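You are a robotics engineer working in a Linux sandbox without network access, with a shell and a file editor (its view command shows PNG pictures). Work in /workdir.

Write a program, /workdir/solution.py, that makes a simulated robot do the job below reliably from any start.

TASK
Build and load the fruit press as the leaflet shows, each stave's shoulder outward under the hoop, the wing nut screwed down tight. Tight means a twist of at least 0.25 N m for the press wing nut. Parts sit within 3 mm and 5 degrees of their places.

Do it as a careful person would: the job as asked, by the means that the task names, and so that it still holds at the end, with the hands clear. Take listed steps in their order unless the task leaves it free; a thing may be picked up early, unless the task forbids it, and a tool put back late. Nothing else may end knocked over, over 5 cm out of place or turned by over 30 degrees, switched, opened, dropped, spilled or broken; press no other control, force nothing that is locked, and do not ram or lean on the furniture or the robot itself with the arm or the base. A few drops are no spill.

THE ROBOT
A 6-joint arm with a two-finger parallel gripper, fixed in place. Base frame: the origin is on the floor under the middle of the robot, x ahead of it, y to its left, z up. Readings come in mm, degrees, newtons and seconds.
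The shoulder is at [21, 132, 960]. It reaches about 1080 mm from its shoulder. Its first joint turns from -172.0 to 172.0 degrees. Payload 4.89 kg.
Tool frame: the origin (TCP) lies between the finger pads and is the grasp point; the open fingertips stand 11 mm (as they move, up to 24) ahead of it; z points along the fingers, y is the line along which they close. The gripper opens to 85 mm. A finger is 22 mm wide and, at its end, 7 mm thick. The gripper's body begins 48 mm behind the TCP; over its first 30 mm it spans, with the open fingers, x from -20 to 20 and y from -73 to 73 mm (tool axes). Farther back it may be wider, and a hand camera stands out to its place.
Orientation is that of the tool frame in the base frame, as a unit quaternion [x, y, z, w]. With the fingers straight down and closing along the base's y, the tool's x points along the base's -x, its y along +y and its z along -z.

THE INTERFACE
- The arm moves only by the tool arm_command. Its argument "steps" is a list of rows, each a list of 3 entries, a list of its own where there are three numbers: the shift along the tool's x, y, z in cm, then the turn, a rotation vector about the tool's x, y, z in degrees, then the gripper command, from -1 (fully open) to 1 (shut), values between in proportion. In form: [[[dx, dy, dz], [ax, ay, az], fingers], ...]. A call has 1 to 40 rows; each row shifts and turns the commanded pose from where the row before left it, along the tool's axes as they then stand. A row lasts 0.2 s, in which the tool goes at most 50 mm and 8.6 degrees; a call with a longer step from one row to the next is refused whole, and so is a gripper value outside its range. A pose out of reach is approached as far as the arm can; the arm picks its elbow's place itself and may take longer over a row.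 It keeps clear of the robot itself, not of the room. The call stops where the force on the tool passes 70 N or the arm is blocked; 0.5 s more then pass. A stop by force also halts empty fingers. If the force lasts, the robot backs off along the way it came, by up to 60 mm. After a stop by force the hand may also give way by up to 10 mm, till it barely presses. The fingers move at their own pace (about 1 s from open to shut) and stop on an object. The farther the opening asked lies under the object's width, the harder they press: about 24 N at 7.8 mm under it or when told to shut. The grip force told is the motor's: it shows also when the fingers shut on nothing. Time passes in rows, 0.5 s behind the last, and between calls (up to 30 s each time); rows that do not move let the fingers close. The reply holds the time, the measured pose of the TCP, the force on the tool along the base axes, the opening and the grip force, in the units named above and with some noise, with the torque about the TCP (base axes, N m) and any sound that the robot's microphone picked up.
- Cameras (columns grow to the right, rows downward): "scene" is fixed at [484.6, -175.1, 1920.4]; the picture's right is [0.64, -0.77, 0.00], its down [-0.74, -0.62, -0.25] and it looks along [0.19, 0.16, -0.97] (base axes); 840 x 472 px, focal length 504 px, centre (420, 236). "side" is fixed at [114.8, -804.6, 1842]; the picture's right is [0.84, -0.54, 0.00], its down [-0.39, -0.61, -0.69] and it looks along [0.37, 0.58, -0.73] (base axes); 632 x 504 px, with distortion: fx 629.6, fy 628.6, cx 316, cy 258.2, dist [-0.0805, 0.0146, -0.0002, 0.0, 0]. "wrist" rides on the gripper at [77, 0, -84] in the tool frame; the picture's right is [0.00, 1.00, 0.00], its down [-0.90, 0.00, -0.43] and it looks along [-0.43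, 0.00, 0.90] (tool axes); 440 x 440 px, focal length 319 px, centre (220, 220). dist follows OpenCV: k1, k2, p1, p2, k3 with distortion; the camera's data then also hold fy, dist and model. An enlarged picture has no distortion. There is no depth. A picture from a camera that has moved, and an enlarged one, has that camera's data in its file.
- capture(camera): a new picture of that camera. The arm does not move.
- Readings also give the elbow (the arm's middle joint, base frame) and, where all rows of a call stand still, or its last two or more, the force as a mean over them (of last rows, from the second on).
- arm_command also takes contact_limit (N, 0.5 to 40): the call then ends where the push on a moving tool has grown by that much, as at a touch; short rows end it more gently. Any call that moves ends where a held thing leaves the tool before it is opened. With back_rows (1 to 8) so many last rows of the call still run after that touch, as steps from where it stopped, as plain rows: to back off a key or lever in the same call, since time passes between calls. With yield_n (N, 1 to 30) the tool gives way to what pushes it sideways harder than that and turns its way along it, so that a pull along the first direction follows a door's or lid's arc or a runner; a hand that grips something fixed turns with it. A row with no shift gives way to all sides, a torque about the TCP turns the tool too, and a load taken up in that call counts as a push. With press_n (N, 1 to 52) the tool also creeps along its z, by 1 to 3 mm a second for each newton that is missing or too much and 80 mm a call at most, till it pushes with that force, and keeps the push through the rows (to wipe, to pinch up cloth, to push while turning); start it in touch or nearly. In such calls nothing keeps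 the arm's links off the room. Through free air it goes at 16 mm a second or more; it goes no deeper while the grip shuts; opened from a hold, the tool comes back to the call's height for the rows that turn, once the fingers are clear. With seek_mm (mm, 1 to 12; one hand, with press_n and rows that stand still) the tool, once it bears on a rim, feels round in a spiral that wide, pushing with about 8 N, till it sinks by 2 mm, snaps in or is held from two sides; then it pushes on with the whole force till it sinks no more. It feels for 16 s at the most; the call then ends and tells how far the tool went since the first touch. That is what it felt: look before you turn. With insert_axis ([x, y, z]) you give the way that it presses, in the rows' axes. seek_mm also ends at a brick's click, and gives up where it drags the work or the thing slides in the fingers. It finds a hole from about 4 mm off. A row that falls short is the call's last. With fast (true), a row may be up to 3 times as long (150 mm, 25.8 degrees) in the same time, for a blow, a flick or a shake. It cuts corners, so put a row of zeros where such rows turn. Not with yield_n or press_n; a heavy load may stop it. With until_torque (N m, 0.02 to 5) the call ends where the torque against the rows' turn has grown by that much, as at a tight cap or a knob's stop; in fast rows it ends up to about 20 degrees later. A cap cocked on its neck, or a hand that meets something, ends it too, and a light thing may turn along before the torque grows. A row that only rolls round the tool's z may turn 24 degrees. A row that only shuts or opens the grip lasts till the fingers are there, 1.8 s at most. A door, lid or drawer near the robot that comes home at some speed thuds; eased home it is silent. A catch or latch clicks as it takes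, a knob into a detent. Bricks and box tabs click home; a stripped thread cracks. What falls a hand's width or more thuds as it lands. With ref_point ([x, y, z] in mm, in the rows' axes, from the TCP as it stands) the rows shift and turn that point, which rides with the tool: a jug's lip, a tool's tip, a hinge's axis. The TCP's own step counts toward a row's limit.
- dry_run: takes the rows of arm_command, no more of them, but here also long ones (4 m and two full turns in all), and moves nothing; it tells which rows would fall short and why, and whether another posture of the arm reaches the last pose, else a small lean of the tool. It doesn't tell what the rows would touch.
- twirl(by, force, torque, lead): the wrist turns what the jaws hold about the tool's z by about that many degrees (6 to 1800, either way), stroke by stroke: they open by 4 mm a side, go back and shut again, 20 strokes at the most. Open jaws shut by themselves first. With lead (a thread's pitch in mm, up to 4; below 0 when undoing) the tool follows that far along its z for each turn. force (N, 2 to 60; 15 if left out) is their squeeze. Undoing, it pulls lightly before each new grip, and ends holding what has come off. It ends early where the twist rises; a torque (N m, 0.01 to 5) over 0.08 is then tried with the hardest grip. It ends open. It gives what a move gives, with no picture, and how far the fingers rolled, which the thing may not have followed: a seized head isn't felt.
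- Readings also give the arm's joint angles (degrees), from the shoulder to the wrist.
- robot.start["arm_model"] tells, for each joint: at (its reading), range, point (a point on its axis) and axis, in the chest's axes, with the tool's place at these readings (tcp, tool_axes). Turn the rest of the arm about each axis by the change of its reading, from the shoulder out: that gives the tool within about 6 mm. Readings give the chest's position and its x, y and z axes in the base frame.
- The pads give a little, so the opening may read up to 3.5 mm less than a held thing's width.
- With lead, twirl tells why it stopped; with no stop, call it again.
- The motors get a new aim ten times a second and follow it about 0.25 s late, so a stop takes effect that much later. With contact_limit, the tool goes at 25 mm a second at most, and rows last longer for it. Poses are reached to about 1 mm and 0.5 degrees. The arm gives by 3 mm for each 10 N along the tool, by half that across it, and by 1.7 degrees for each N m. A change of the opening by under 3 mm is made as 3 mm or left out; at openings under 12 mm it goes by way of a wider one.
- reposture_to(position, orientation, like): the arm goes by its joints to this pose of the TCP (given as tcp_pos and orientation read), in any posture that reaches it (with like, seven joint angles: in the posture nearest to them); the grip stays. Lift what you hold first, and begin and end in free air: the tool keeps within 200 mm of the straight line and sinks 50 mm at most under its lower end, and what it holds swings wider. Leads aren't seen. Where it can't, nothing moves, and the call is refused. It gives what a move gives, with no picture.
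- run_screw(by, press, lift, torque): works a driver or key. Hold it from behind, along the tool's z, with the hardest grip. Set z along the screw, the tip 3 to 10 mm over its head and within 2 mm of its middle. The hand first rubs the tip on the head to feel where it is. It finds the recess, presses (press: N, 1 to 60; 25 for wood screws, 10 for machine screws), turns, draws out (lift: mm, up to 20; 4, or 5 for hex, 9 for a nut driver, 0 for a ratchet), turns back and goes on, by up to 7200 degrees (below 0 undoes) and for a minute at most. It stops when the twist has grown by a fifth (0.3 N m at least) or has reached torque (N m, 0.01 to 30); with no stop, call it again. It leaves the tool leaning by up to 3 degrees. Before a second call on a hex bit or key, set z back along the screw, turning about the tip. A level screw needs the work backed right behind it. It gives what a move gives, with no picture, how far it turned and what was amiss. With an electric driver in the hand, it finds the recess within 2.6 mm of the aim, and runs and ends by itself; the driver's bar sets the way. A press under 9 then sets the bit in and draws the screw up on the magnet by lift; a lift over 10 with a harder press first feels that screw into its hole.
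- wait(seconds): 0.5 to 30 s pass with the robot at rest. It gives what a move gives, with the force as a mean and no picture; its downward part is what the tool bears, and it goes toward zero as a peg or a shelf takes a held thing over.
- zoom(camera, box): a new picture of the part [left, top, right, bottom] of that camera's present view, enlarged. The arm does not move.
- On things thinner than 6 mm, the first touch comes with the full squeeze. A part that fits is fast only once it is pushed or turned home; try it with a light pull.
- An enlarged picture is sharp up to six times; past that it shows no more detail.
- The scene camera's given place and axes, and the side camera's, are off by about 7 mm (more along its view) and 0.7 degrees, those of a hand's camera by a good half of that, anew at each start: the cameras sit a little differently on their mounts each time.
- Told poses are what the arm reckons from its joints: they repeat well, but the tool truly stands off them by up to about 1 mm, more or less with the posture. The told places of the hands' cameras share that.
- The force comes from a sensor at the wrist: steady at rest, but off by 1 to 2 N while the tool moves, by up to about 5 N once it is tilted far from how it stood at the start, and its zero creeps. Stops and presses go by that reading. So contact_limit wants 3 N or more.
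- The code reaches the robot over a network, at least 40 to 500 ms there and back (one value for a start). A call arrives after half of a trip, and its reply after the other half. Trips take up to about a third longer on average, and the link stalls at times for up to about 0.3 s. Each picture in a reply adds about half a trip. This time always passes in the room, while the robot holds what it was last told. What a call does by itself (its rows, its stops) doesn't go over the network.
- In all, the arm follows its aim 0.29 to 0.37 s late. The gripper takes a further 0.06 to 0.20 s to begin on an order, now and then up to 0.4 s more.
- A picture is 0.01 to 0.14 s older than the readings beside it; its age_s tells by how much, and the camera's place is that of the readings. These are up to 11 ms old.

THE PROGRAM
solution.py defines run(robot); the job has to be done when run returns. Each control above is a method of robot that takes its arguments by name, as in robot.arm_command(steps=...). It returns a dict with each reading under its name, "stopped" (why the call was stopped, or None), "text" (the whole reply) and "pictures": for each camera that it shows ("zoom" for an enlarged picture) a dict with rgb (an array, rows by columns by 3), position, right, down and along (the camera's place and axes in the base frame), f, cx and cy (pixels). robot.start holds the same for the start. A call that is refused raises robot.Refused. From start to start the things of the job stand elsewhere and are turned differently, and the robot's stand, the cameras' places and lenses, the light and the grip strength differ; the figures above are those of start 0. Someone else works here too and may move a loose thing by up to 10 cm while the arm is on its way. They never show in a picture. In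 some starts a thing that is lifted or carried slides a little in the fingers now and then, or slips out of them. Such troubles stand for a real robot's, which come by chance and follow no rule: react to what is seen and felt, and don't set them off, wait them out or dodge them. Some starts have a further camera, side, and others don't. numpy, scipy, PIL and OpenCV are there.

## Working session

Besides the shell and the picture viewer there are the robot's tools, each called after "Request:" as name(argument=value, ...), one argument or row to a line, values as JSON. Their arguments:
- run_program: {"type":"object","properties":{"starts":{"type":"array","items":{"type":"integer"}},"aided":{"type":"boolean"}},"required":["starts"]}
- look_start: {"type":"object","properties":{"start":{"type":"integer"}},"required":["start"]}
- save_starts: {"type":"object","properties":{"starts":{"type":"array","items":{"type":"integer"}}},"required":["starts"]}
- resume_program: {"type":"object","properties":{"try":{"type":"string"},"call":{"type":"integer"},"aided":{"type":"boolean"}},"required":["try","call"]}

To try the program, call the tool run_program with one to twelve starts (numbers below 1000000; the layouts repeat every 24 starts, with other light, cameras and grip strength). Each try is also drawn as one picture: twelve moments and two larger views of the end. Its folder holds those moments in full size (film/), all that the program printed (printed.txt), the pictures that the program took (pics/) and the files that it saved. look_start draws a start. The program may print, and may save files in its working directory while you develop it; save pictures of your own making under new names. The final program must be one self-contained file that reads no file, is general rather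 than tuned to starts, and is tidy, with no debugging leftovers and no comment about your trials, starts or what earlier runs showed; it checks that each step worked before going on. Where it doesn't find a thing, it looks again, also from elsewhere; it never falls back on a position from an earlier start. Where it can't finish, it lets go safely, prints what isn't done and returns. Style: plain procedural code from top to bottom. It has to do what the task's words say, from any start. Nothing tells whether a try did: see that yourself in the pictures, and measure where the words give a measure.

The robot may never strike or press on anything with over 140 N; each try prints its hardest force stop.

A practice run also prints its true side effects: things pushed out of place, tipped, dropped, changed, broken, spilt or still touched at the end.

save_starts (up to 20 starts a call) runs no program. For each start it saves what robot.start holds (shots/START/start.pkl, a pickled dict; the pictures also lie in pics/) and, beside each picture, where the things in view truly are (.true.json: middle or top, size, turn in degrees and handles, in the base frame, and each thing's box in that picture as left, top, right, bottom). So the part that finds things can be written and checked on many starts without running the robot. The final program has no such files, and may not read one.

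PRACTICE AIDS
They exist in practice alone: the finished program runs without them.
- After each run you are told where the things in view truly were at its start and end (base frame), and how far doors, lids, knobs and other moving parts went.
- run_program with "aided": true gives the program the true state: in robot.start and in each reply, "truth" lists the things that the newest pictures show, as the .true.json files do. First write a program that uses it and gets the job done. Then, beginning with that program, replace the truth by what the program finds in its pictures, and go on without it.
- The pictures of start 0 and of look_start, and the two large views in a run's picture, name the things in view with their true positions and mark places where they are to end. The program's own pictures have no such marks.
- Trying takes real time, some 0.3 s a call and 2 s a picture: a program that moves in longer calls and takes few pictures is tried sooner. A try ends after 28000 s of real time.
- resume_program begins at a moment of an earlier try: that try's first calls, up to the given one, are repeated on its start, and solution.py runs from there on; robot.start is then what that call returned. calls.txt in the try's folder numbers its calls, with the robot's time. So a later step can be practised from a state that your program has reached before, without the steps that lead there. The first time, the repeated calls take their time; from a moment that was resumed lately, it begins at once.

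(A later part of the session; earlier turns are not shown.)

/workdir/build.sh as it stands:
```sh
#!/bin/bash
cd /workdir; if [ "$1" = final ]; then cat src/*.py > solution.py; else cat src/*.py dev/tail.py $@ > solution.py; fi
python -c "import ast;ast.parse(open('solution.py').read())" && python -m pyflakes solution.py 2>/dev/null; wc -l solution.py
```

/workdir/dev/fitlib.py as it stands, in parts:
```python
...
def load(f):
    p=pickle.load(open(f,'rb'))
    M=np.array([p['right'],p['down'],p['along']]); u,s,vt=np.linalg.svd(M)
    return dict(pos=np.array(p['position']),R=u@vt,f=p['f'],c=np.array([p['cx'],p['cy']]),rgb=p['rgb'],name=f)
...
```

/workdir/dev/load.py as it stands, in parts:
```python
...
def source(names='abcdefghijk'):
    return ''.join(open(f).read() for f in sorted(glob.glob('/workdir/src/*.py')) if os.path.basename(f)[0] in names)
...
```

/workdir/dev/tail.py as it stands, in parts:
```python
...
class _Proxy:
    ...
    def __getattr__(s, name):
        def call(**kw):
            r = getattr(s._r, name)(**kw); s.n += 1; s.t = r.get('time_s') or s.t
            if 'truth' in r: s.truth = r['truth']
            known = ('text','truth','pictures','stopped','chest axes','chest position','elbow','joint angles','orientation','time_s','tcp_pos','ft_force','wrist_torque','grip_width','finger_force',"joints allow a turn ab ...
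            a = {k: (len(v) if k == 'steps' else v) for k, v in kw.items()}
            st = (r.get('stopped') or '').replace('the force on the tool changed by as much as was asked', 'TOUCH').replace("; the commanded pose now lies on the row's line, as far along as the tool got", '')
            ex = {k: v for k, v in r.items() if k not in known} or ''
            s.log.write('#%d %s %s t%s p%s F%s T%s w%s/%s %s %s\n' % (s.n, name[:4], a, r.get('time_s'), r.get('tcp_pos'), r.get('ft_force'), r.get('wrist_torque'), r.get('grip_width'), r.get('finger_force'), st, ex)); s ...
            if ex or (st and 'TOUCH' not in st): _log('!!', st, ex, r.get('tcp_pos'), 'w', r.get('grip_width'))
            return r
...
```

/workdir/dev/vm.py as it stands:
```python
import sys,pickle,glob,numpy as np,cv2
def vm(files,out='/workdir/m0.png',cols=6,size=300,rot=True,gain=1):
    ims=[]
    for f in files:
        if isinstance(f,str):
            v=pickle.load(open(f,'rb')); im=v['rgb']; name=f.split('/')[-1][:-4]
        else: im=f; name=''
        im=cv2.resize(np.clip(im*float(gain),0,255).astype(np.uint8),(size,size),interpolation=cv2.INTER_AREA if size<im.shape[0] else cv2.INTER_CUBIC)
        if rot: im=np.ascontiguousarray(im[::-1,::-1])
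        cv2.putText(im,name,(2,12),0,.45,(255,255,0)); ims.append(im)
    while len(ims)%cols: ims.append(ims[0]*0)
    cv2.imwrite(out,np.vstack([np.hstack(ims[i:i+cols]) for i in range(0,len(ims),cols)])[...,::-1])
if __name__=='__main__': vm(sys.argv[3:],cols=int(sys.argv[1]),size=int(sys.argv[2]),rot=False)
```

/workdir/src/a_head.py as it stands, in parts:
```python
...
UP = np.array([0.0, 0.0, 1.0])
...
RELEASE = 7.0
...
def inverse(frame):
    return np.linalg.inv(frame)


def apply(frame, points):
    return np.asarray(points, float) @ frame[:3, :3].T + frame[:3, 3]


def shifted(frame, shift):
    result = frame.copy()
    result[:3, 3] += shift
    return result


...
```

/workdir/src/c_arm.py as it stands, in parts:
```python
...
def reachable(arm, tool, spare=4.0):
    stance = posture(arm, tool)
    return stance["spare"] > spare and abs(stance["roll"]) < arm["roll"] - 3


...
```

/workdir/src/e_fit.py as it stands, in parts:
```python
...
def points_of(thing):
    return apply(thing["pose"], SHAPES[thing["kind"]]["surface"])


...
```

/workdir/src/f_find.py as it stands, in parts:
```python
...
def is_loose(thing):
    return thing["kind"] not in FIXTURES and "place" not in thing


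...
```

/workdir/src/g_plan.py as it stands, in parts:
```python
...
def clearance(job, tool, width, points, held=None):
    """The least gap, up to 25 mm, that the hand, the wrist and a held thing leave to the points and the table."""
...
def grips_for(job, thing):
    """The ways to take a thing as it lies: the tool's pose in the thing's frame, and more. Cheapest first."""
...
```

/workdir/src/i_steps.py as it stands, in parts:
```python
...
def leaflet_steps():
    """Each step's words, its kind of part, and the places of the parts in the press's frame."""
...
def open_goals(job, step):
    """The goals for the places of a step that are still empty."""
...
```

```bash
cd /workdir && cat runs/011_start25/log.txt | cut -c1-260
```

```text
#8 t12 !!  {'1.80 times; it has an f, cx and cy of its own': ''} None w None
#9 t17 !!  {'mean force': [0.43, 0.37, 0.66]} [770.9, -97.3, 1066.3] w 85.2
#10 t17 !!  {'2.29 times; it has an f, cx and cy of its own': ''} None w None
#12 t20 !!  {'1.75 times; it has an f, cx and cy of its own': ''} None w None
#14 t23 !!  {'1.86 times; it has an f, cx and cy of its own': ''} None w None
#15 t28 !!  {'mean force': [-0.48, 0.03, -0.06]} [763.4, -44.2, 980.3] w 85.2
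#16 t28 !!  {'1.80 times; it has an f, cx and cy of its own': ''} None w None
#18 t32 !!  {'1.80 times; it has an f, cx and cy of its own': ''} None w None
#18 t32 calibrate True base [759.9 -99.8 740.2][0.1 0.  0. ] s0.47 f0.91 v5.4 [-1.8 -3.5  0.1 -0.1 -0.   0.5]
#19 t38 !!  {'mean force': [0.07, -0.36, 0.31]} [587.0, -573.0, 1053.9] w 85.2
#21 t41 !!  {'mean force': [0.11, 0.23, 0.25]} [580.4, -375.7, 1054.2] w 85.2
#23 t43 !!  {'mean force': [0.19, 0.56, -0.04]} [577.2, -187.8, 1054.1] w 85.2
#25 t46 !!  {'mean force': [0.14, 0.33, 0.25]} [587.7, -5.5, 1053.9] w 85.2
#27 t48 !!  {'mean force': [-0.04, 0.65, -0.09]} [607.7, 184.4, 1054.3] w 85.2
#29 t51 !!  {'mean force': [0.26, 0.46, 0.19]} [629.4, 385.6, 1053.8] w 85.2
#31 t54 !!  {'mean force': [0.0, -0.15, 0.41]} [789.4, 448.8, 1059.8] w 85.2
#39 t65 !!  {'mean force': [0.15, -0.66, 0.39]} [842.4, -316.8, 1056.1] w 85.2
#41 t68 !!  {'mean force': [0.41, -0.69, 0.32]} [800.5, -473.5, 1069.1] w 85.2
#42 t68 survey 17s short [] ba46 sp0 le69 ra87 pu95 pu92 bo96 bo96 st94 st96 st88 st92 st93 st95 st93 st82 st83 st97 bl96 bl93 bl91 bl91 wi90 ho65
#45 t92 !!  {'mean force': [0.08, 0.13, 0.24]} [591.9, -191.7, 954.9] w 85.2
#46 t92 inspect 1s [ 628. -167.] [44, 46] pu95 wi89 pu92 short []
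#51 t106 !!  {'mean force': [-0.58, -0.03, 0.77]} [627.8, -200.7, 803.5] w 38.1
#52 t109 TAKE True pulp bundle [ 627.9 -167.7  740. ][175.3  -0.3  -0. ] s0.95 f0.88 v2.0 grip [-1.9 33.1 63.6][ -90.  -15. -180.] w37 o59 c3.0 -> 1 w 38.1
#53 t109   held s0.98 foot [2.2 0.1 0.1] [ 0.1  3.8 -0.8] w 38.1
#55 t115   held s0.97 foot [ 1.8 -0.5  0.4] [ 0.3  2.1 -0.4] w 37.5
#58 t121 !! stopped in row 14: TOUCH {'stopped in row 14': "the force on the tool changed by as much as was asked; the commanded pose now lies on the row's line, as far along as the tool got"} [790.8, -127.8, 851.8] w 37.5
#58 t121   lower h3.4 [ 0.1 -0.4  3.4][ 0.2 -0.  -0.6] F [ 0.7 -0.4 -0.2]
#59 t123 !!  {'mean force': [0.58, 0.07, 0.2]} [790.7, -127.7, 851.9] w 45.0
#62 t129 !!  {'mean force': [-0.32, 0.3, -0.3]} [584.9, 33.0, 953.6] w 84.9
#64 t133 !!  {'mean force': [0.26, 0.05, 0.2]} [585.1, -34.4, 953.8] w 84.9
#65 t133 inspect 1s [613.  -1.] [63, 65] pu92 st92 st93 st82 short []
#65 t133 make_way 9s pulp bundle [612.7  -1.  739.6][156.7  -0.4   0. ] s0.92 f0.90 v2.0 True
#70 t158 !!  {'mean force': [-0.14, -0.26, 0.48]} [603.9, -29.4, 803.7] w 37.2
#71 t160 TAKE True pulp bundle [612.8  -0.8 739.6][156.5  -0.5  -0.1] s0.92 f0.90 v2.0 grip [-1.9 30.  64. ][-90.   0. 180.] w37 o59 c9.4 -> [ 615.  -514.8  740.2][0. 0. 0.] w 37.2
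#72 t160   held s0.89 foot [-0.9 -0.5  1.4] [ 0.6 -0.6  0.3] w 37.2
#74 t169   held s0.89 foot [-0.1 -0.8 -0.5] [ 0.5 -0.5 -0. ] w 37.2
#77 t174 !! stopped in row 8: TOUCH {'stopped in row 8': "the force on the tool changed by as much as was asked; the commanded pose now lies on the row's line, as far along as the tool got"} [612.7, -484.7, 803.9] w 37.2
#77 t174   lower h-0.8 [-0.2  0.1 -0.8][-0.1  0.   0.1] F [0.4 0.1 0.6]
#78 t176 !!  {'mean force': [0.32, 0.01, 0.45]} [612.7, -484.7, 804.0] w 44.3
#80 t185 !!  {'mean force': [0.3, -0.12, 0.28]} [617.0, -471.9, 954.7] w 85.2
#82 t190 !!  {'mean force': [0.22, -0.18, 0.14]} [571.9, -520.4, 954.9] w 85.2
#83 t190 inspect 1s [ 615. -515.] [81, 83] pu96 bl79 bl95 bl89 short []
#83 t190 make_way 13s pulp bundle [ 613.8 -514.4  739.5][-1.5  0.1  0.2] s0.96 f0.92 v2.0 True
#88 t217 !!  {'mean force': [-0.8, 0.17, -0.17]} [610.9, -544.7, 803.2] w 36.9
#89 t220 TAKE True pulp bundle [ 613.8 -514.7  739.5][-1.6  0.   0.2] s0.96 f0.92 v2.0 grip [ -1.9 -30.   64. ][-90.   0. 180.] w37 o59 c12.1 -> [ 750.  -349.8  740.2][0. 0. 0.] w 36.9
#90 t220   held s0.83 foot [ 0.2 -1.1 -0.1] [0.3 0.2 0.1] w 36.9
#92 t223   held s0.76 foot [ 0.3  0.2 -0. ] [-0.1 -0.2 -0.4] w 36.9
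#95 t229 !! stopped in row 8: TOUCH {'stopped in row 8': "the force on the tool changed by as much as was asked; the commanded pose now lies on the row's line, as far along as the tool got"} [747.2, -379.1, 803.3] w 36.9
#95 t229   lower h-0.7 [ 0.   0.5 -0.7][-0.1  0.   0.2] F [0.  0.1 0.5]
#96 t230 !!  {'mean force': [0.17, -0.12, 0.66]} [747.2, -379.1, 803.2] w 44.0
#98 t240 !!  {'mean force': [0.49, -0.32, 0.15]} [740.7, -307.7, 955.0] w 85.2
#100 t244 !!  {'mean force': [0.34, 0.09, 0.24]} [710.6, -367.3, 955.0] w 85.2
#101 t244 inspect 1s [ 750. -349.] [99, 101] pu95 bl80 bl89 wi90 ho69 st95 short []
#101 t244 make_way 19s pulp bundle [ 749.6 -348.4  739.8][-0.1  0.2  0.2] s0.95 f0.92 v2.0 True
#106 t279 !!  {'mean force': [0.19, -0.56, 0.39]} [748.6, -378.6, 803.8] w 36.3
#107 t281 TAKE True pulp bundle [ 749.5 -348.8  739.8][-0.2  0.1  0.1] s0.95 f0.92 v2.0 grip [ -1.9 -30.   64. ][-90.   0. 180.] w37 o59 c7.4 -> [ 615.  -514.8  740.2][0. 0. 0.] w 36.3
#108 t281   held s0.86 foot [ 0.5 -0.4 -0. ] [ 0.5  1.7 -1.2] w 36.3
#110 t285   held s0.79 foot [-0.4 -0.5 -0. ] [ 0.1 -0.3  0.3] w 36.3
#113 t290 !! stopped in row 7: TOUCH {'stopped in row 7': "the force on the tool changed by as much as was asked; the commanded pose now lies on the row's line, as far along as the tool got"} [612.5, -545.4, 804.0] w 36.3
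#113 t290   lower h0.6 [-0.1  0.7  0.6][ 0.1  0.2 -0. ] F [-0.3  0.1  0.7]
#114 t291 !!  {'mean force': [0.03, 0.13, 0.67]} [612.5, -545.4, 804.0] w 43.7
#116 t301 !!  {'mean force': [-0.18, -0.23, 0.02]} [616.7, -470.9, 955.3] w 84.9
#119 t305 inspect 1s [ 615. -514.] [117, 119] pu96 bl78 bl95 bl87 short []
#119 t305 make_way 14s pulp bundle [ 614.2 -513.7  740.3][0.9 0.2 0.1] s0.97 f0.92 v2.0 True
#124 t335 !!  {'mean force': [-0.38, -0.23, 0.53]} [612.7, -544.1, 805.0] w 36.9
#125 t338 TAKE True pulp bundle [ 614.4 -514.3  740.3][0.9 0.1 0. ] s0.97 f0.92 v2.0 grip [ -1.9 -30.   64. ][-90.   0. 180.] w37 o59 c12.1 -> [ 750.  -349.8  740.2][0. 0. 0.] w 36.9
#126 t338   held s0.79 foot [ 0.2 -0.5  1.4] [-0.  -0.3 -0.1] w 36.9
#128 t341   held s0.82 foot [0.6 0.1 0.3] [-0.1  0.4 -0.2] w 36.9
#131 t347 !! stopped in row 8: TOUCH {'stopped in row 8': "the force on the tool changed by as much as was asked; the commanded pose now lies on the row's line, as far along as the tool got"} [747.8, -378.8, 804.9] w 36.9
#131 t347   lower h-0.9 [ 0.6  0.3 -0.9][ 0.1 -0.1 -0. ] F [ 0.1  0.1 -0.1]
#132 t348 !!  {'mean force': [0.08, 0.26, 0.21]} [747.8, -378.8, 804.9] w 44.0
#134 t357 !!  {'mean force': [0.22, -0.32, 0.3]} [740.8, -307.4, 954.2] w 85.2
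#136 t362 !!  {'mean force': [0.24, 0.26, 0.13]} [710.6, -366.7, 955.1] w 85.2
#137 t362 inspect 1s [ 750. -350.] [135, 137] pu94 bl84 bl92 wi87 ho70 st94 short []
#137 t362 make_way 20s pulp bundle [ 750.  -348.6  739.7][-0.2  0.2  0. ] s0.95 f0.92 v2.0 True
#142 t396 !!  {'mean force': [0.28, -0.18, 0.64]} [748.5, -379.5, 804.4] w 36.3
#143 t398 TAKE True pulp bundle [ 750.1 -348.9  739.7][-0.1  0.2 -0. ] s0.95 f0.92 v2.0 grip [ -1.9 -30.   64. ][-90.   0. 180.] w37 o59 c7.5 -> [ 615.  -514.8  740.2][0. 0. 0.] w 36.3
#144 t398   held s0.74 foot [ 0.7 -0.8  0.4] [ 0.6  2.  -1. ] w 36.3
#146 t402   held s0.65 foot [-0.7 -0.5 -0.7] [ 0.1 -1.2  0.3] w 36.3
#149 t407 !! stopped in row 6: TOUCH {'stopped in row 6': "the force on the tool changed by as much as was asked; the commanded pose now lies on the row's line, as far along as the tool got"} [612.2, -545.1, 804.3] w 36.3
#149 t407   lower h0.7 [-0.   0.5  0.7][ 0.1  0.1 -0. ] F [0.3 0.3 0.4]
#150 t409 !!  {'mean force': [0.46, -0.26, 0.38]} [612.2, -545.1, 804.3] w 43.7
#152 t418 !!  {'mean force': [0.33, -0.86, 0.15]} [617.0, -470.6, 955.0] w 85.2
#154 t423 !!  {'mean force': [0.23, 0.11, -0.04]} [571.0, -519.7, 955.1] w 85.2
#155 t423 inspect 1s [ 615. -514.] [153, 155] pu96 bl76 bl94 bl89 short []
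#155 t423 make_way 14s pulp bundle [ 614.3 -513.5  740.4][0.7 0.1 0. ] s0.97 f0.92 v2.0 True
#160 t452 !!  {'mean force': [0.33, 0.19, 0.72]} [612.8, -543.8, 804.8] w 36.9
#161 t455 TAKE True pulp bundle [ 614.4 -514.   740.4][0.6 0.  0. ] s0.97 f0.92 v2.0 grip [ -1.9 -30.   64. ][-90.   0. 180.] w37 o59 c12.2 -> [ 750.  -349.8  740.2][0. 0. 0.] w 36.9
#162 t455   held s0.81 foot [-0.  -0.6  1.3] [ 0.  -0.4 -0.2] w 36.9
#164 t458   held s0.76 foot [ 0.3 -0.  -0.3] [-0.1 -0.3 -0.3] w 36.9
#167 t464 !! stopped in row 8: TOUCH {'stopped in row 8': "the force on the tool changed by as much as was asked; the commanded pose now lies on the row's line, as far along as the tool got"} [746.4, -378.9, 805.0] w 36.9
#167 t464   lower h-0.3 [-0.6  0.3 -0.3][-0.2  0.1  0.5] F [ 0.3 -1.   0.9]
#168 t465 !!  {'mean force': [0.32, -0.58, 0.96]} [746.4, -378.9, 805.1] w 44.0
#170 t474 !!  {'mean force': [0.3, -0.31, 0.41]} [738.8, -307.2, 954.8] w 85.2
#172 t479 !!  {'mean force': [0.44, -0.11, 0.58]} [709.5, -366.8, 954.9] w 85.2
#173 t479 inspect 1s [ 749. -350.] [171, 173] pu95 bl84 bl92 wi89 ho67 st93 short []
#173 t479 make_way 20s pulp bundle [ 748.8 -348.7  739.9][-0.1  0.2  0.5] s0.96 f0.93 v2.0 True
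#178 t514 !!  {'mean force': [-0.36, 0.07, 0.29]} [747.0, -379.5, 803.9] w 36.3
#179 t516 TAKE True pulp bundle [ 748.8 -349.2  739.9][-0.1  0.2  0.5] s0.96 f0.93 v2.0 grip [ -1.9 -30.   64. ][-90.   0. 180.] w37 o59 c7.4 -> [ 615.  -514.8  740.2][0. 0. 0.] w 36.3
#180 t516   held s0.88 foot [ 1.1 -0.7  0.3] [ 0.5  2.2 -0.4] w 36.3
#182 t520   held s0.71 foot [ 0.3 -0.4 -0.1] [0.2 0.4 0.1] w 36.3
#185 t525 !! stopped in row 7: TOUCH {'stopped in row 7': "the force on the tool changed by as much as was asked; the commanded pose now lies on the row's line, as far along as the tool got"} [612.8, -546.2, 804.2] w 36.3
#185 t525   lower h1.2 [0.4 0.  1.2][ 0.  -0.2  0. ] F [-0.3  0.3  0.7]
#186 t526 !!  {'mean force': [-0.19, 0.09, 0.74]} [612.7, -546.2, 804.2] w 43.7
#188 t536 !!  {'mean force': [0.11, 0.04, 0.25]} [616.9, -471.1, 954.9] w 84.9
#190 t541 !!  {'mean force': [0.1, -0.21, -0.03]} [572.4, -519.9, 955.0] w 84.9
#191 t541 inspect 1s [ 615. -515.] [189, 191] pu96 bl78 bl95 bl90 short []
#191 t541 make_way 13s pulp bundle [ 614.4 -514.7  740.6][ 0.4 -0.1  0.1] s0.96 f0.93 v2.0 True
#196 t568 !!  {'mean force': [-0.05, -0.28, 0.71]} [613.0, -545.1, 805.2] w 36.9
#197 t571 TAKE True pulp bundle [ 614.6 -515.1  740.6][ 0.3 -0.1  0.1] s0.96 f0.93 v2.0 grip [ -1.9 -30.   64. ][ -90.    0. -180.] w37 o59 c12.2 -> [ 775.  -294.8  740.2][0. 0. 0.] w 36.9
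#198 t571   held s0.68 foot [ 1.1 -0.1  1.3] [ 0.   1.7 -0.4] w 36.9
#200 t574   held s0.72 foot [ 0.5 -0.  -0.4] [ 0.1  1.  -0.2] w 36.9
#203 t580 !! stopped in row 6: TOUCH {'stopped in row 6': "the force on the tool changed by as much as was asked; the commanded pose now lies on the row's line, as far along as the tool got"} [772.3, -326.3, 805.6] w 36.3
#203 t580   lower h1.8 [-0.2 -0.5  1.8][ 0.1 -0.3 -0.3] F [-0.7 -0.3  0.6]
#204 t581 !!  {'mean force': [-0.31, -0.06, 0.56]} [772.4, -326.3, 805.6] w 43.7
#206 t590 !!  {'mean force': [0.08, -0.29, 0.36]} [762.0, -253.8, 955.6] w 84.9
#209 t595 inspect 1s [ 775. -295.] [207, 209] pu91 st98 wi89 ho73 bl93 bl95 short []
#209 t595 make_way 20s pulp bundle [ 774.  -295.2  741.2][ 0.4 -0.1 -0.3] s0.91 f0.93 v2.0 True
#214 t629 !!  {'mean force': [-0.43, -0.68, 0.72]} [772.5, -325.8, 805.5] w 36.3
#215 t631 TAKE True pulp bundle [ 774.2 -295.7  741.2][ 0.3 -0.1 -0.3] s0.91 f0.93 v2.0 grip [ -1.9 -30.   64. ][-90.   0. 180.] w37 o59 c7.8 -> [ 615.  -514.8  740.2][0. 0. 0.] w 36.3
#216 t631   held s0.73 foot [ 0.8 -0.7  1.9] [ 0.3  2.2 -0.2] w 36.3
#218 t635   held s0.74 foot [-0.6  0.  -0.1] [-0.1 -1.1 -0.1] w 36.3
#221 t640 !! stopped in row 7: TOUCH {'stopped in row 7': "the force on the tool changed by as much as was asked; the commanded pose now lies on the row's line, as far along as the tool got"} [612.1, -545.9, 805.5] w 36.3
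#221 t640   lower h0.2 [-0.5  0.2  0.2][0.1 0.2 0.2] F [-0.2 -0.3  1. ]
#222 t642 !!  {'mean force': [-0.01, -0.17, 0.77]} [612.0, -545.9, 805.5] w 43.7
#224 t652 !!  {'mean force': [0.01, -0.62, 0.6]} [615.7, -470.8, 954.9] w 85.2
#226 t656 !!  {'mean force': [0.18, -0.37, 0.21]} [571.2, -520.0, 954.7] w 85.2
#227 t656 inspect 1s [ 614. -515.] [225, 227] pu97 bl77 bl95 bl88 short []
#227 t656 make_way 14s pulp bundle [ 613.8 -514.5  740.4][0.8 0.1 0.2] s0.97 f0.92 v2.0 True
#232 t686 !!  {'mean force': [-0.1, -0.02, 0.78]} [612.3, -545.8, 804.7] w 36.3
#233 t688 TAKE True pulp bundle [ 614.1 -515.   740.4][0.7 0.1 0.2] s0.97 f0.92 v2.0 grip [ -1.9 -30.   64. ][-90.   0. 180.] w37 o59 c12.2 -> [ 750.  -349.8  740.2][0. 0. 0.] w 36.3
#234 t688   held s0.79 foot [-0.1 -0.9  1.4] [ 0.2  0.7 -0.1] w 36.3
#236 t692   held s0.73 foot [-0.1  0.2 -0.5] [-0.2 -0.6 -0.2] w 36.3
#239 t697 !! stopped in row 8: TOUCH {'stopped in row 8': "the force on the tool changed by as much as was asked; the commanded pose now lies on the row's line, as far along as the tool got"} [747.5, -380.0, 804.6] w 36.3
#239 t697   lower h-0.5 [ 0.2 -0.  -0.5][ 0.1 -0.  -0.2] F [ 0.2 -0.1  1.3]
#240 t699 !!  {'mean force': [0.21, -0.28, 0.74]} [747.5, -380.0, 804.6] w 43.7
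#242 t708 !!  {'mean force': [0.08, -0.73, 0.45]} [741.1, -307.8, 954.4] w 85.2
#244 t713 !!  {'mean force': [0.45, -0.14, 0.65]} [709.7, -366.9, 955.3] w 85.2
#245 t713 inspect 1s [ 750. -350.] [243, 245] pu94 bl85 bl90 wi88 ho70 st95 short []
#245 t713 make_way 21s pulp bundle [ 750.  -349.2  740. ][-0.2  0.2 -0.2] s0.95 f0.92 v2.0 True
#250 t749 !!  {'mean force': [-0.24, -0.24, 0.28]} [748.2, -379.5, 804.1] w 36.3
#251 t751 TAKE True pulp bundle [ 750.  -349.4  740. ][-0.1  0.2 -0.2] s0.95 f0.92 v2.0 grip [ -1.9 -30.   64. ][-90.   0. 180.] w37 o59 c7.4 -> [ 615.  -514.8  740.2][0. 0. 0.] w 36.3
#252 t751   held s0.75 foot [-0.3 -1.   0.2] [ 0.4  1.2 -0.3] w 36.3
#254 t754   held s0.69 foot [-0.4 -0.2  0.4] [-0.  -0.4  0.1] w 36.3
#257 t760 !! stopped in row 7: TOUCH {'stopped in row 7': "the force on the tool changed by as much as was asked; the commanded pose now lies on the row's line, as far along as the tool got"} [612.9, -546.9, 804.4] w 36.3
#257 t760   lower h0.0 [ 0.4 -0.4  0. ][0.2 0.2 0. ] F [0.8 0.  0.7]
#258 t761 !!  {'mean force': [0.37, -0.43, 0.63]} [612.8, -546.9, 804.3] w 43.7
#260 t771 !!  {'mean force': [0.31, -0.95, 0.23]} [617.3, -471.9, 955.3] w 85.2
#263 t776 inspect 1s [ 615. -515.] [261, 263] pu96 bl80 bl96 bl85 short []
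#263 t776 make_way 15s pulp bundle [ 614.7 -515.1  740.3][0.6 0.1 0.1] s0.96 f0.92 v2.0 True
#268 t806 !!  {'mean force': [-0.58, -0.09, 1.14]} [613.3, -546.2, 804.3] w 36.3
#269 t808 TAKE True pulp bundle [ 614.8 -515.6  740.3][0.6 0.1 0.1] s0.96 f0.92 v2.0 grip [ -1.9 -30.   64. ][-90.   0. 180.] w37 o59 c12.2 -> [ 775.  -294.8  740.2][0. 0. 0.] w 36.3
#270 t808   held s0.76 foot [-0.4 -1.1  1.2] [ 0.3  0.4 -0.4] w 36.3
#272 t812   held s0.86 foot [ 1.5  0.7 -1.2] [-0.   2.1 -0.4] w 36.3
#275 t817 !! stopped in row 6: TOUCH {'stopped in row 6': "the force on the tool changed by as much as was asked; the commanded pose now lies on the row's line, as far along as the tool got"} [772.6, -327.0, 804.8] w 36.3
#275 t817   lower h2.0 [ 0.6 -0.5  2. ][-0.2 -0.3 -0. ] F [-0.4  0.2  0.8]
#276 t819 !!  {'mean force': [-0.12, -0.02, 0.87]} [772.6, -327.0, 804.9] w 43.7
#278 t828 !!  {'mean force': [0.14, -0.77, 0.1]} [762.5, -254.0, 954.6] w 85.2
#280 t833 !!  {'mean force': [0.29, -0.3, 0.35]} [736.8, -315.5, 955.2] w 85.2
#281 t833 inspect 1s [ 775. -295.] [279, 281] pu90 st97 wi91 ho72 bl92 bl95 short []
#281 t833 make_way 21s pulp bundle [ 774.9 -295.3  741.5][ 0.  -0.1  0. ] s0.90 f0.93 v2.0 True
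#286 t869 !!  {'mean force': [0.05, -0.6, 0.8]} [772.9, -325.7, 805.4] w 36.9
#287 t872 TAKE True pulp bundle [ 775.3 -295.7  741.4][-0.  -0.1  0. ] s0.90 f0.93 v2.0 grip [ -1.9 -30.   64. ][-90.   0. 180.] w37 o59 c7.8 -> [ 615.  -514.8  740.2][0. 0. 0.] w 36.9
#288 t872   held s0.86 foot [ 0.8 -0.8  2.1] [ 0.1  1.6 -0.1] w 36.9
#290 t875   held s0.91 foot [-0.1 -0.  -0.3] [-0.   0.1  0.1] w 36.9
#293 t881 !! stopped in row 7: TOUCH {'stopped in row 7': "the force on the tool changed by as much as was asked; the commanded pose now lies on the row's line, as far along as the tool got"} [611.9, -545.2, 805.8] w 36.9
#293 t881   lower h0.7 [-0.6  0.9  0.7][ 0.1 -0.  -0. ] F [ 0.  -0.3  0.9]
#294 t882 !!  {'mean force': [0.04, -0.55, 0.67]} [611.9, -545.3, 805.8] w 44.0
#296 t892 !!  {'mean force': [-0.13, -0.83, 0.46]} [616.7, -471.3, 955.0] w 84.9
#298 t896 !!  {'mean force': [0.05, -0.32, 0.36]} [571.8, -519.7, 954.8] w 84.9
#299 t896 inspect 1s [ 614. -514.] [297, 299] pu96 bl77 bl96 bl91 short []
#299 t896 make_way 14s pulp bundle [ 614.1 -513.8  740. ][0.5 0.1 0. ] s0.96 f0.92 v2.0 True
#304 t925 !!  {'mean force': [0.03, -0.62, 0.78]} [612.4, -544.1, 803.9] w 36.9
#305 t928 TAKE True pulp bundle [ 614.1 -514.1  740.1][0.4 0.1 0. ] s0.96 f0.92 v2.0 grip [ -1.9 -30.   64. ][-90.   0. 180.] w37 o59 c12.2 -> [ 750.  -349.8  740.2][0. 0. 0.] w 36.9
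#306 t928   held s0.74 foot [ 0.4 -0.6  0.5] [ 0.   0.2 -0.2] w 36.9
#308 t931   held s0.69 foot [-0.1  0.2 -0.2] [ 0.  -0.2 -0.2] w 36.9
#311 t937 !! stopped in row 8: TOUCH {'stopped in row 8': "the force on the tool changed by as much as was asked; the commanded pose now lies on the row's line, as far along as the tool got"} [747.4, -378.9, 803.8] w 36.9
#311 t937   lower h-0.6 [-0.   0.7 -0.6][ 0.1 -0.1  0.1] F [-0.5 -1.5  0.9]
#312 t938 !!  {'mean force': [-0.41, -0.77, 0.64]} [747.4, -379.0, 803.8] w 44.0
#314 t948 !!  {'mean force': [0.21, -0.6, 0.64]} [740.3, -306.9, 955.2] w 85.2
#317 t952 inspect 1s [ 750. -349.] [315, 317] pu94 bl82 bl92 wi89 ho67 st94 short []
#317 t952 make_way 20s pulp bundle [ 749.8 -348.7  739.8][-0.1  0.1  0.1] s0.94 f0.93 v2.0 True
#322 t986 !!  {'mean force': [-0.35, -0.18, 1.52]} [748.2, -378.8, 804.0] w 36.3
#323 t989 TAKE True pulp bundle [ 749.7 -348.8  739.8][-0.1  0.1  0.1] s0.94 f0.93 v2.0 grip [ -1.9 -30.   64. ][-90.   0. 180.] w37 o59 c7.5 -> [ 615.  -514.8  740.2][0. 0. 0.] w 36.3
#324 t989   held s0.88 foot [ 1.8 -0.5 -0.3] [ 0.5  3.1 -1. ] w 36.3
#326 t992   held s0.84 foot [-0.3 -0.1  0.2] [ 0.2 -0.5  0. ] w 36.3
#329 t997 !! stopped in row 6: TOUCH {'stopped in row 6': "the force on the tool changed by as much as was asked; the commanded pose now lies on the row's line, as far along as the tool got"} [612.1, -546.0, 804.6] w 36.3
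#329 t997   lower h1.9 [-0.2  0.3  1.9][-0.3 -0.2  0.2] F [ 0.  -0.4  1.5]
#330 t999 !!  {'mean force': [-0.26, -0.44, 1.43]} [612.1, -546.0, 804.6] w 43.7
#332 t1008 !!  {'mean force': [0.27, -0.53, 1.13]} [616.7, -470.8, 955.1] w 85.2
#335 t1013 inspect 1s [ 615. -515.] [333, 335] pu95 bl77 bl97 bl86 short []
#335 t1013 make_way 14s pulp bundle [ 614.1 -514.5  740.8][ 0.3 -0.1  0.2] s0.95 f0.92 v2.0 True
#340 t1042 !!  {'mean force': [0.17, -0.42, 1.23]} [612.6, -545.3, 804.6] w 36.3
#341 t1044 TAKE True pulp bundle [ 614.3 -515.1  740.8][ 0.2 -0.1  0.2] s0.95 f0.92 v2.0 grip [ -1.9 -30.   64. ][-90.   0. 180.] w37 o59 c12.1 -> [ 750.  -349.8  740.2][0. 0. 0.] w 36.3
#342 t1044   held s0.82 foot [ 0.6 -0.2  0.7] [ 0.1  1.4 -0.8] w 36.3
#344 t1048   held s0.83 foot [ 0.7 -0.1 -0.2] [ 0.2  1.  -0.3] w 36.3
#347 t1053 !! stopped in row 6: TOUCH {'stopped in row 6': "the force on the tool changed by as much as was asked; the commanded pose now lies on the row's line, as far along as the tool got"} [746.7, -381.1, 804.9] w 36.3
#347 t1053   lower h1.4 [-1.1 -0.1  1.4][ 0.1  0.2 -0.1] F [ 0.1 -0.2  1.3]
#348 t1055 !!  {'mean force': [0.07, -0.5, 1.13]} [746.7, -381.1, 804.9] w 43.7
#350 t1064 !!  {'mean force': [-0.11, -0.55, 0.79]} [739.3, -307.6, 955.3] w 84.9
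#353 t1069 inspect 1s [ 749. -350.] [351, 353] pu94 bl83 bl93 wi89 ho71 st95 short []
#353 t1069 make_way 20s pulp bundle [ 748.4 -350.   740.7][ 0.3  0.3 -0. ] s0.94 f0.92 v2.0 True
#358 t1103 !!  {'mean force': [0.46, -0.22, 1.71]} [746.8, -379.8, 805.0] w 36.9
#359 t1105 TAKE True pulp bundle [ 748.4 -350.4  740.7][ 0.5  0.3 -0. ] s0.94 f0.92 v2.0 grip [ -1.9 -30.   64. ][-90.   0. 180.] w37 o59 c7.4 -> [ 615.  -514.8  740.2][0. 0. 0.] w 36.9
#360 t1105   held s0.78 foot [ 1.8 -0.4  1.1] [ 0.   1.2 -0.5] w 36.9
#362 t1109   held s0.78 foot [-0.4 -0.3  0.2] [0.1 0.2 0.1] w 36.9
#365 t1114 !! stopped in row 7: TOUCH {'stopped in row 7': "the force on the tool changed by as much as was asked; the commanded pose now lies on the row's line, as far along as the tool got"} [611.8, -545.3, 805.3] w 36.9
#365 t1114   lower h0.4 [-0.5 -0.4  0.4][-0.2  0.  -0.1] F [ 0.7 -0.6  1.2]
#366 t1116 !!  {'mean force': [0.54, -0.53, 1.47]} [611.8, -545.3, 805.3] w 44.0
#368 t1126 !!  {'mean force': [0.28, -0.62, 0.94]} [616.6, -471.3, 955.1] w 85.2
#371 t1130 inspect 1s [ 614. -515.] [369, 371] pu97 bl75 bl94 bl91 short []
#371 t1130 make_way 15s pulp bundle [ 613.9 -514.5  740.2][ 0.4  0.1 -0. ] s0.97 f0.92 v2.0 True
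#376 t1160 !!  {'mean force': [-0.03, -0.45, 2.77]} [612.6, -545.1, 804.9] w 36.3
#377 t1162 TAKE True pulp bundle [ 614.1 -515.   740.2][ 0.4  0.1 -0. ] s0.97 f0.92 v2.0 grip [ -1.9 -30.   64. ][-90.   0. 180.] w37 o59 c12.1 -> [ 750.  -349.8  740.2][0. 0. 0.] w 36.3
#378 t1162   held s0.68 foot [ 0.3 -0.9  1.2] [ 0.2  0.5 -0.4] w 36.3
#380 t1166   held s0.84 foot [ 0.8  0.5 -0.5] [ 0.1  1.3 -0.2] w 36.3
#383 t1171 !! stopped in row 7: TOUCH {'stopped in row 7': "the force on the tool changed by as much as was asked; the commanded pose now lies on the row's line, as far along as the tool got"} [747.7, -381.0, 804.8] w 36.3
#383 t1171   lower h0.7 [ 0.1 -0.4  0.7][ 0.  -0.  -0.1] F [-0.3 -0.7  1.8]
#384 t1172 !!  {'mean force': [-0.22, -0.73, 1.42]} [747.7, -381.0, 804.8] w 43.7
#386 t1182 !!  {'mean force': [0.12, -0.8, 0.79]} [739.8, -307.8, 954.9] w 85.2
#388 t1186 !!  {'mean force': [0.18, -0.25, 1.08]} [710.3, -367.3, 955.3] w 85.2
#389 t1186 inspect 1s [ 750. -350.] [387, 389] pu94 bl83 bl93 wi90 ho69 st95 short []
#389 t1186 make_way 22s pulp bundle [ 749.8 -350.3  740.5][ 0.5  0.1 -0. ] s0.95 f0.93 v2.0 True
#394 t1223 !!  {'mean force': [-0.03, -0.67, 1.5]} [748.4, -381.0, 804.5] w 36.3
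#395 t1225 TAKE True pulp bundle [ 750.  -350.7  740.5][ 0.5  0.1 -0. ] s0.95 f0.93 v2.0 grip [ -1.9 -30.   64. ][ -90.    0. -180.] w37 o59 c7.4 -> [ 615.  -514.8  740.2][0. 0. 0.] w 36.3
#396 t1225   held s0.71 foot [-0.1 -0.8  0.7] [ 0.5  1.6 -0.5] w 36.3
#398 t1228   held s0.64 foot [-0.5 -0.4 -0.2] [ 0.  -2.   0.2] w 36.3
#401 t1234 !! stopped in row 7: TOUCH {'stopped in row 7': "the force on the tool changed by as much as was asked; the commanded pose now lies on the row's line, as far along as the tool got"} [612.5, -545.4, 804.6] w 36.3
#401 t1234   lower h-0.2 [ 0.2 -0.1 -0.2][ 0.3 -0.1  0.4] F [ 0.  -0.4  1.5]
#402 t1235 !!  {'mean force': [0.01, -0.45, 1.33]} [612.5, -545.3, 804.6] w 43.7
#403 t1238 STEP the pulp bundles in the basket False
#403 t1238 END cpu 435
```

View /workdir/runs/011_start25/film.png

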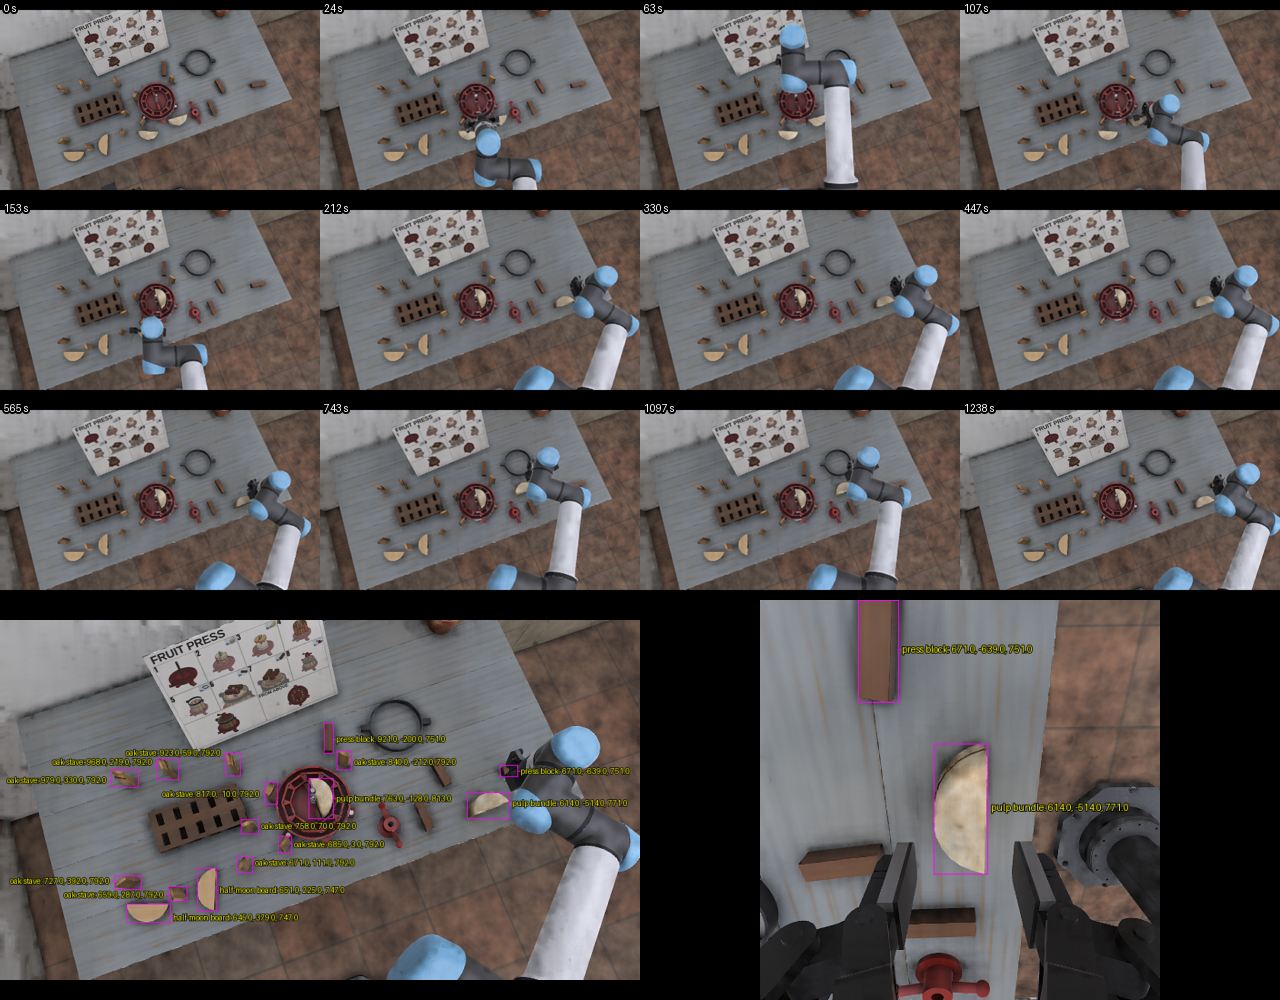

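```bash
cd /workdir && python - <<'E'
import re
s=open('dev/tail.py').read()
s=s.replace("ex = {k: v for k, v in r.items() if k not in known} or ''","ex = {k: v for k, v in r.items() if k not in known and k != 'mean force' and 'times; it has' not in k and not k.startswith('stopped in')} or ''")
open('dev/tail.py','w').write(s)
E
cat > dev/t1.py <<'E'
from load import *
exec(source())
v=pickle.load(open('/workdir/runs/011_start25/v0083.pkl','rb')); job=v['job']
th=[t for t in job['things'] if t['kind']=='pulp bundle' and is_loose(t)][0]
goals=open_goals(job,leaflet_steps()[0])
for g in grips_for(job,th)[:22]:
    tool=goals[0]['pose']@g['grip']
    o=[]
    for t in job['things']:
        if t is th: continue
        c=min(clearance(job,shifted(tool,h*UP),g['width']+RELEASE,points_of(t)) for h in (0,20,50))
        if c<3:o.append('%s %.1f'%(t['kind'],c))
    print(g['grip'][:3,3],Rotation.from_matrix(g['grip'][:3,:3]).as_euler('ZYX',degrees=True).round(),round(g['cost'],1),o, reachable(job['arm'],tool))
for n in (53,55,72,74,108,110,324,326):
    v=pickle.load(open('/workdir/runs/011_start25/v%04d.pkl'%n,'rb')); j=v['job']
    P=v['tool']@inverse(j['held']['grip'])
    print(n,apply(P,(0,0,31)),Rotation.from_matrix(P[:3,:3]).as_euler('ZYX',degrees=True),[{k:x for k,x in t.items() if k not in('name','box','size')} for t in v['truth'] if t['name']=='pulp bundle' and t['centre'][2]>820])
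E
cd dev && python t1.py
```

```text
[ -1.9  -30.    63.99] [-90.   0. 180.] 0.0 ['spindle -1.0', 'pulp bundle 0.4'] True
[ -1.9  -30.    63.99] [ 90.   0. 180.] 0.0 ['spindle -1.0', 'pulp bundle 0.4'] True
[-1.9  30.   63.99] [-90.   0. 180.] 0.0 ['spindle -1.0', 'pulp bundle 0.7'] True
[-1.9  30.   63.99] [ 90.   0. 180.] 0.0 ['spindle -1.0', 'pulp bundle 0.7'] True
[ 0.    0.   59.51] [-90.   0. 180.] 0.0 ['spindle -4.0', 'pulp bundle 0.6'] True
[ 0.    0.   59.51] [ 90.   0. 180.] 0.0 ['spindle -4.0', 'pulp bundle 0.6'] True
[ -1.9  -26.9   63.58] [-90. -15. 180.] 1.0 ['spindle -4.0', 'pulp bundle 0.5'] True
[ -1.9  -26.9   63.58] [ 90.  15. 180.] 1.0 ['spindle -4.0', 'pulp bundle 0.5'] True
[-1.9  33.1  63.58] [-90. -15. 180.] 1.0 ['pulp bundle 0.7'] True
[-1.9  33.1  63.58] [ 90.  15. 180.] 1.0 ['pulp bundle 0.7'] True
[ 0.    2.98 59.12] [-90. -15. 180.] 1.0 ['spindle -4.0', 'pulp bundle 0.6'] True
[ 0.    2.98 59.12] [ 90.  15. 180.] 1.0 ['spindle -4.0', 'pulp bundle 0.6'] True
[ -0.6  -22.    63.68] [-90.   0. 180.] 1.0 ['spindle -4.0', 'pulp bundle 0.5'] True
[ -0.6  -22.    63.68] [ 90.   0. 180.] 1.0 ['spindle -4.0', 'pulp bundle 0.5'] True
[-0.6  22.   63.68] [-90.   0. 180.] 1.0 ['spindle -4.0', 'pulp bundle 0.7'] True
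[-0.6  22.   63.68] [ 90.   0. 180.] 1.0 ['spindle -4.0', 'pulp bundle 0.7'] True
[ -1.9  -33.1   63.58] [ 90. -15. 180.] 1.0 ['pulp bundle 0.4'] True
[ -1.9  -33.1   63.58] [ -90.   15. -180.] 1.0 ['pulp bundle 0.4'] True
[-1.9  26.9  63.58] [ 90. -15. 180.] 1.0 ['spindle -4.0', 'pulp bundle 0.7'] True
[-1.9  26.9  63.58] [ -90.   15. -180.] 1.0 ['spindle -4.0', 'pulp bundle 0.7'] True
[ 0.   -2.98 59.12] [ 90. -15. 180.] 1.0 ['spindle -4.0', 'pulp bundle 0.5'] True
[ 0.   -2.98 59.12] [ -90.   15. -180.] 1.0 ['spindle -4.0', 'pulp bundle 0.5'] True
53 [ 627.89 -166.97  850.7 ] [175.22  -0.3    0.05] [{'centre': [628.0, -168.0, 851.0], 'yaw': 176.0, 'tilt': 0, 'foot_top_z': [820.0, 882.0]}]
55 [ 760.77 -129.16  873.92] [-90.22   0.17   0.3 ] [{'centre': [761.0, -129.0, 873.0], 'yaw': -91.0, 'tilt': 4, 'foot_top_z': [839.0, 908.0]}]
72 [613.96  -1.   850.87] [156.49  -0.35  -0.09] [{'centre': [614.0, -2.0, 851.0], 'yaw': 156.0, 'tilt': 0, 'foot_top_z': [820.0, 882.0]}]
74 [ 614.53 -514.7   816.  ] [-0.21 -0.15 -0.02] []
108 [ 750.67 -348.73  850.98] [-0.32  0.    0.32] [{'centre': [751.0, -348.0, 851.0], 'yaw': 1.0, 'tilt': 0, 'foot_top_z': [820.0, 882.0]}]
110 [ 614.89 -515.11  815.85] [ 0.05  0.1  -0.13] []
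324 [ 749.98 -348.61  851.01] [-0.32  0.16 -0.  ] [{'centre': [750.0, -349.0, 851.0], 'yaw': 1.0, 'tilt': 0, 'foot_top_z': [820.0, 882.0]}]
326 [ 614.96 -515.49  815.19] [ 0.24 -0.02 -0.18] []
```

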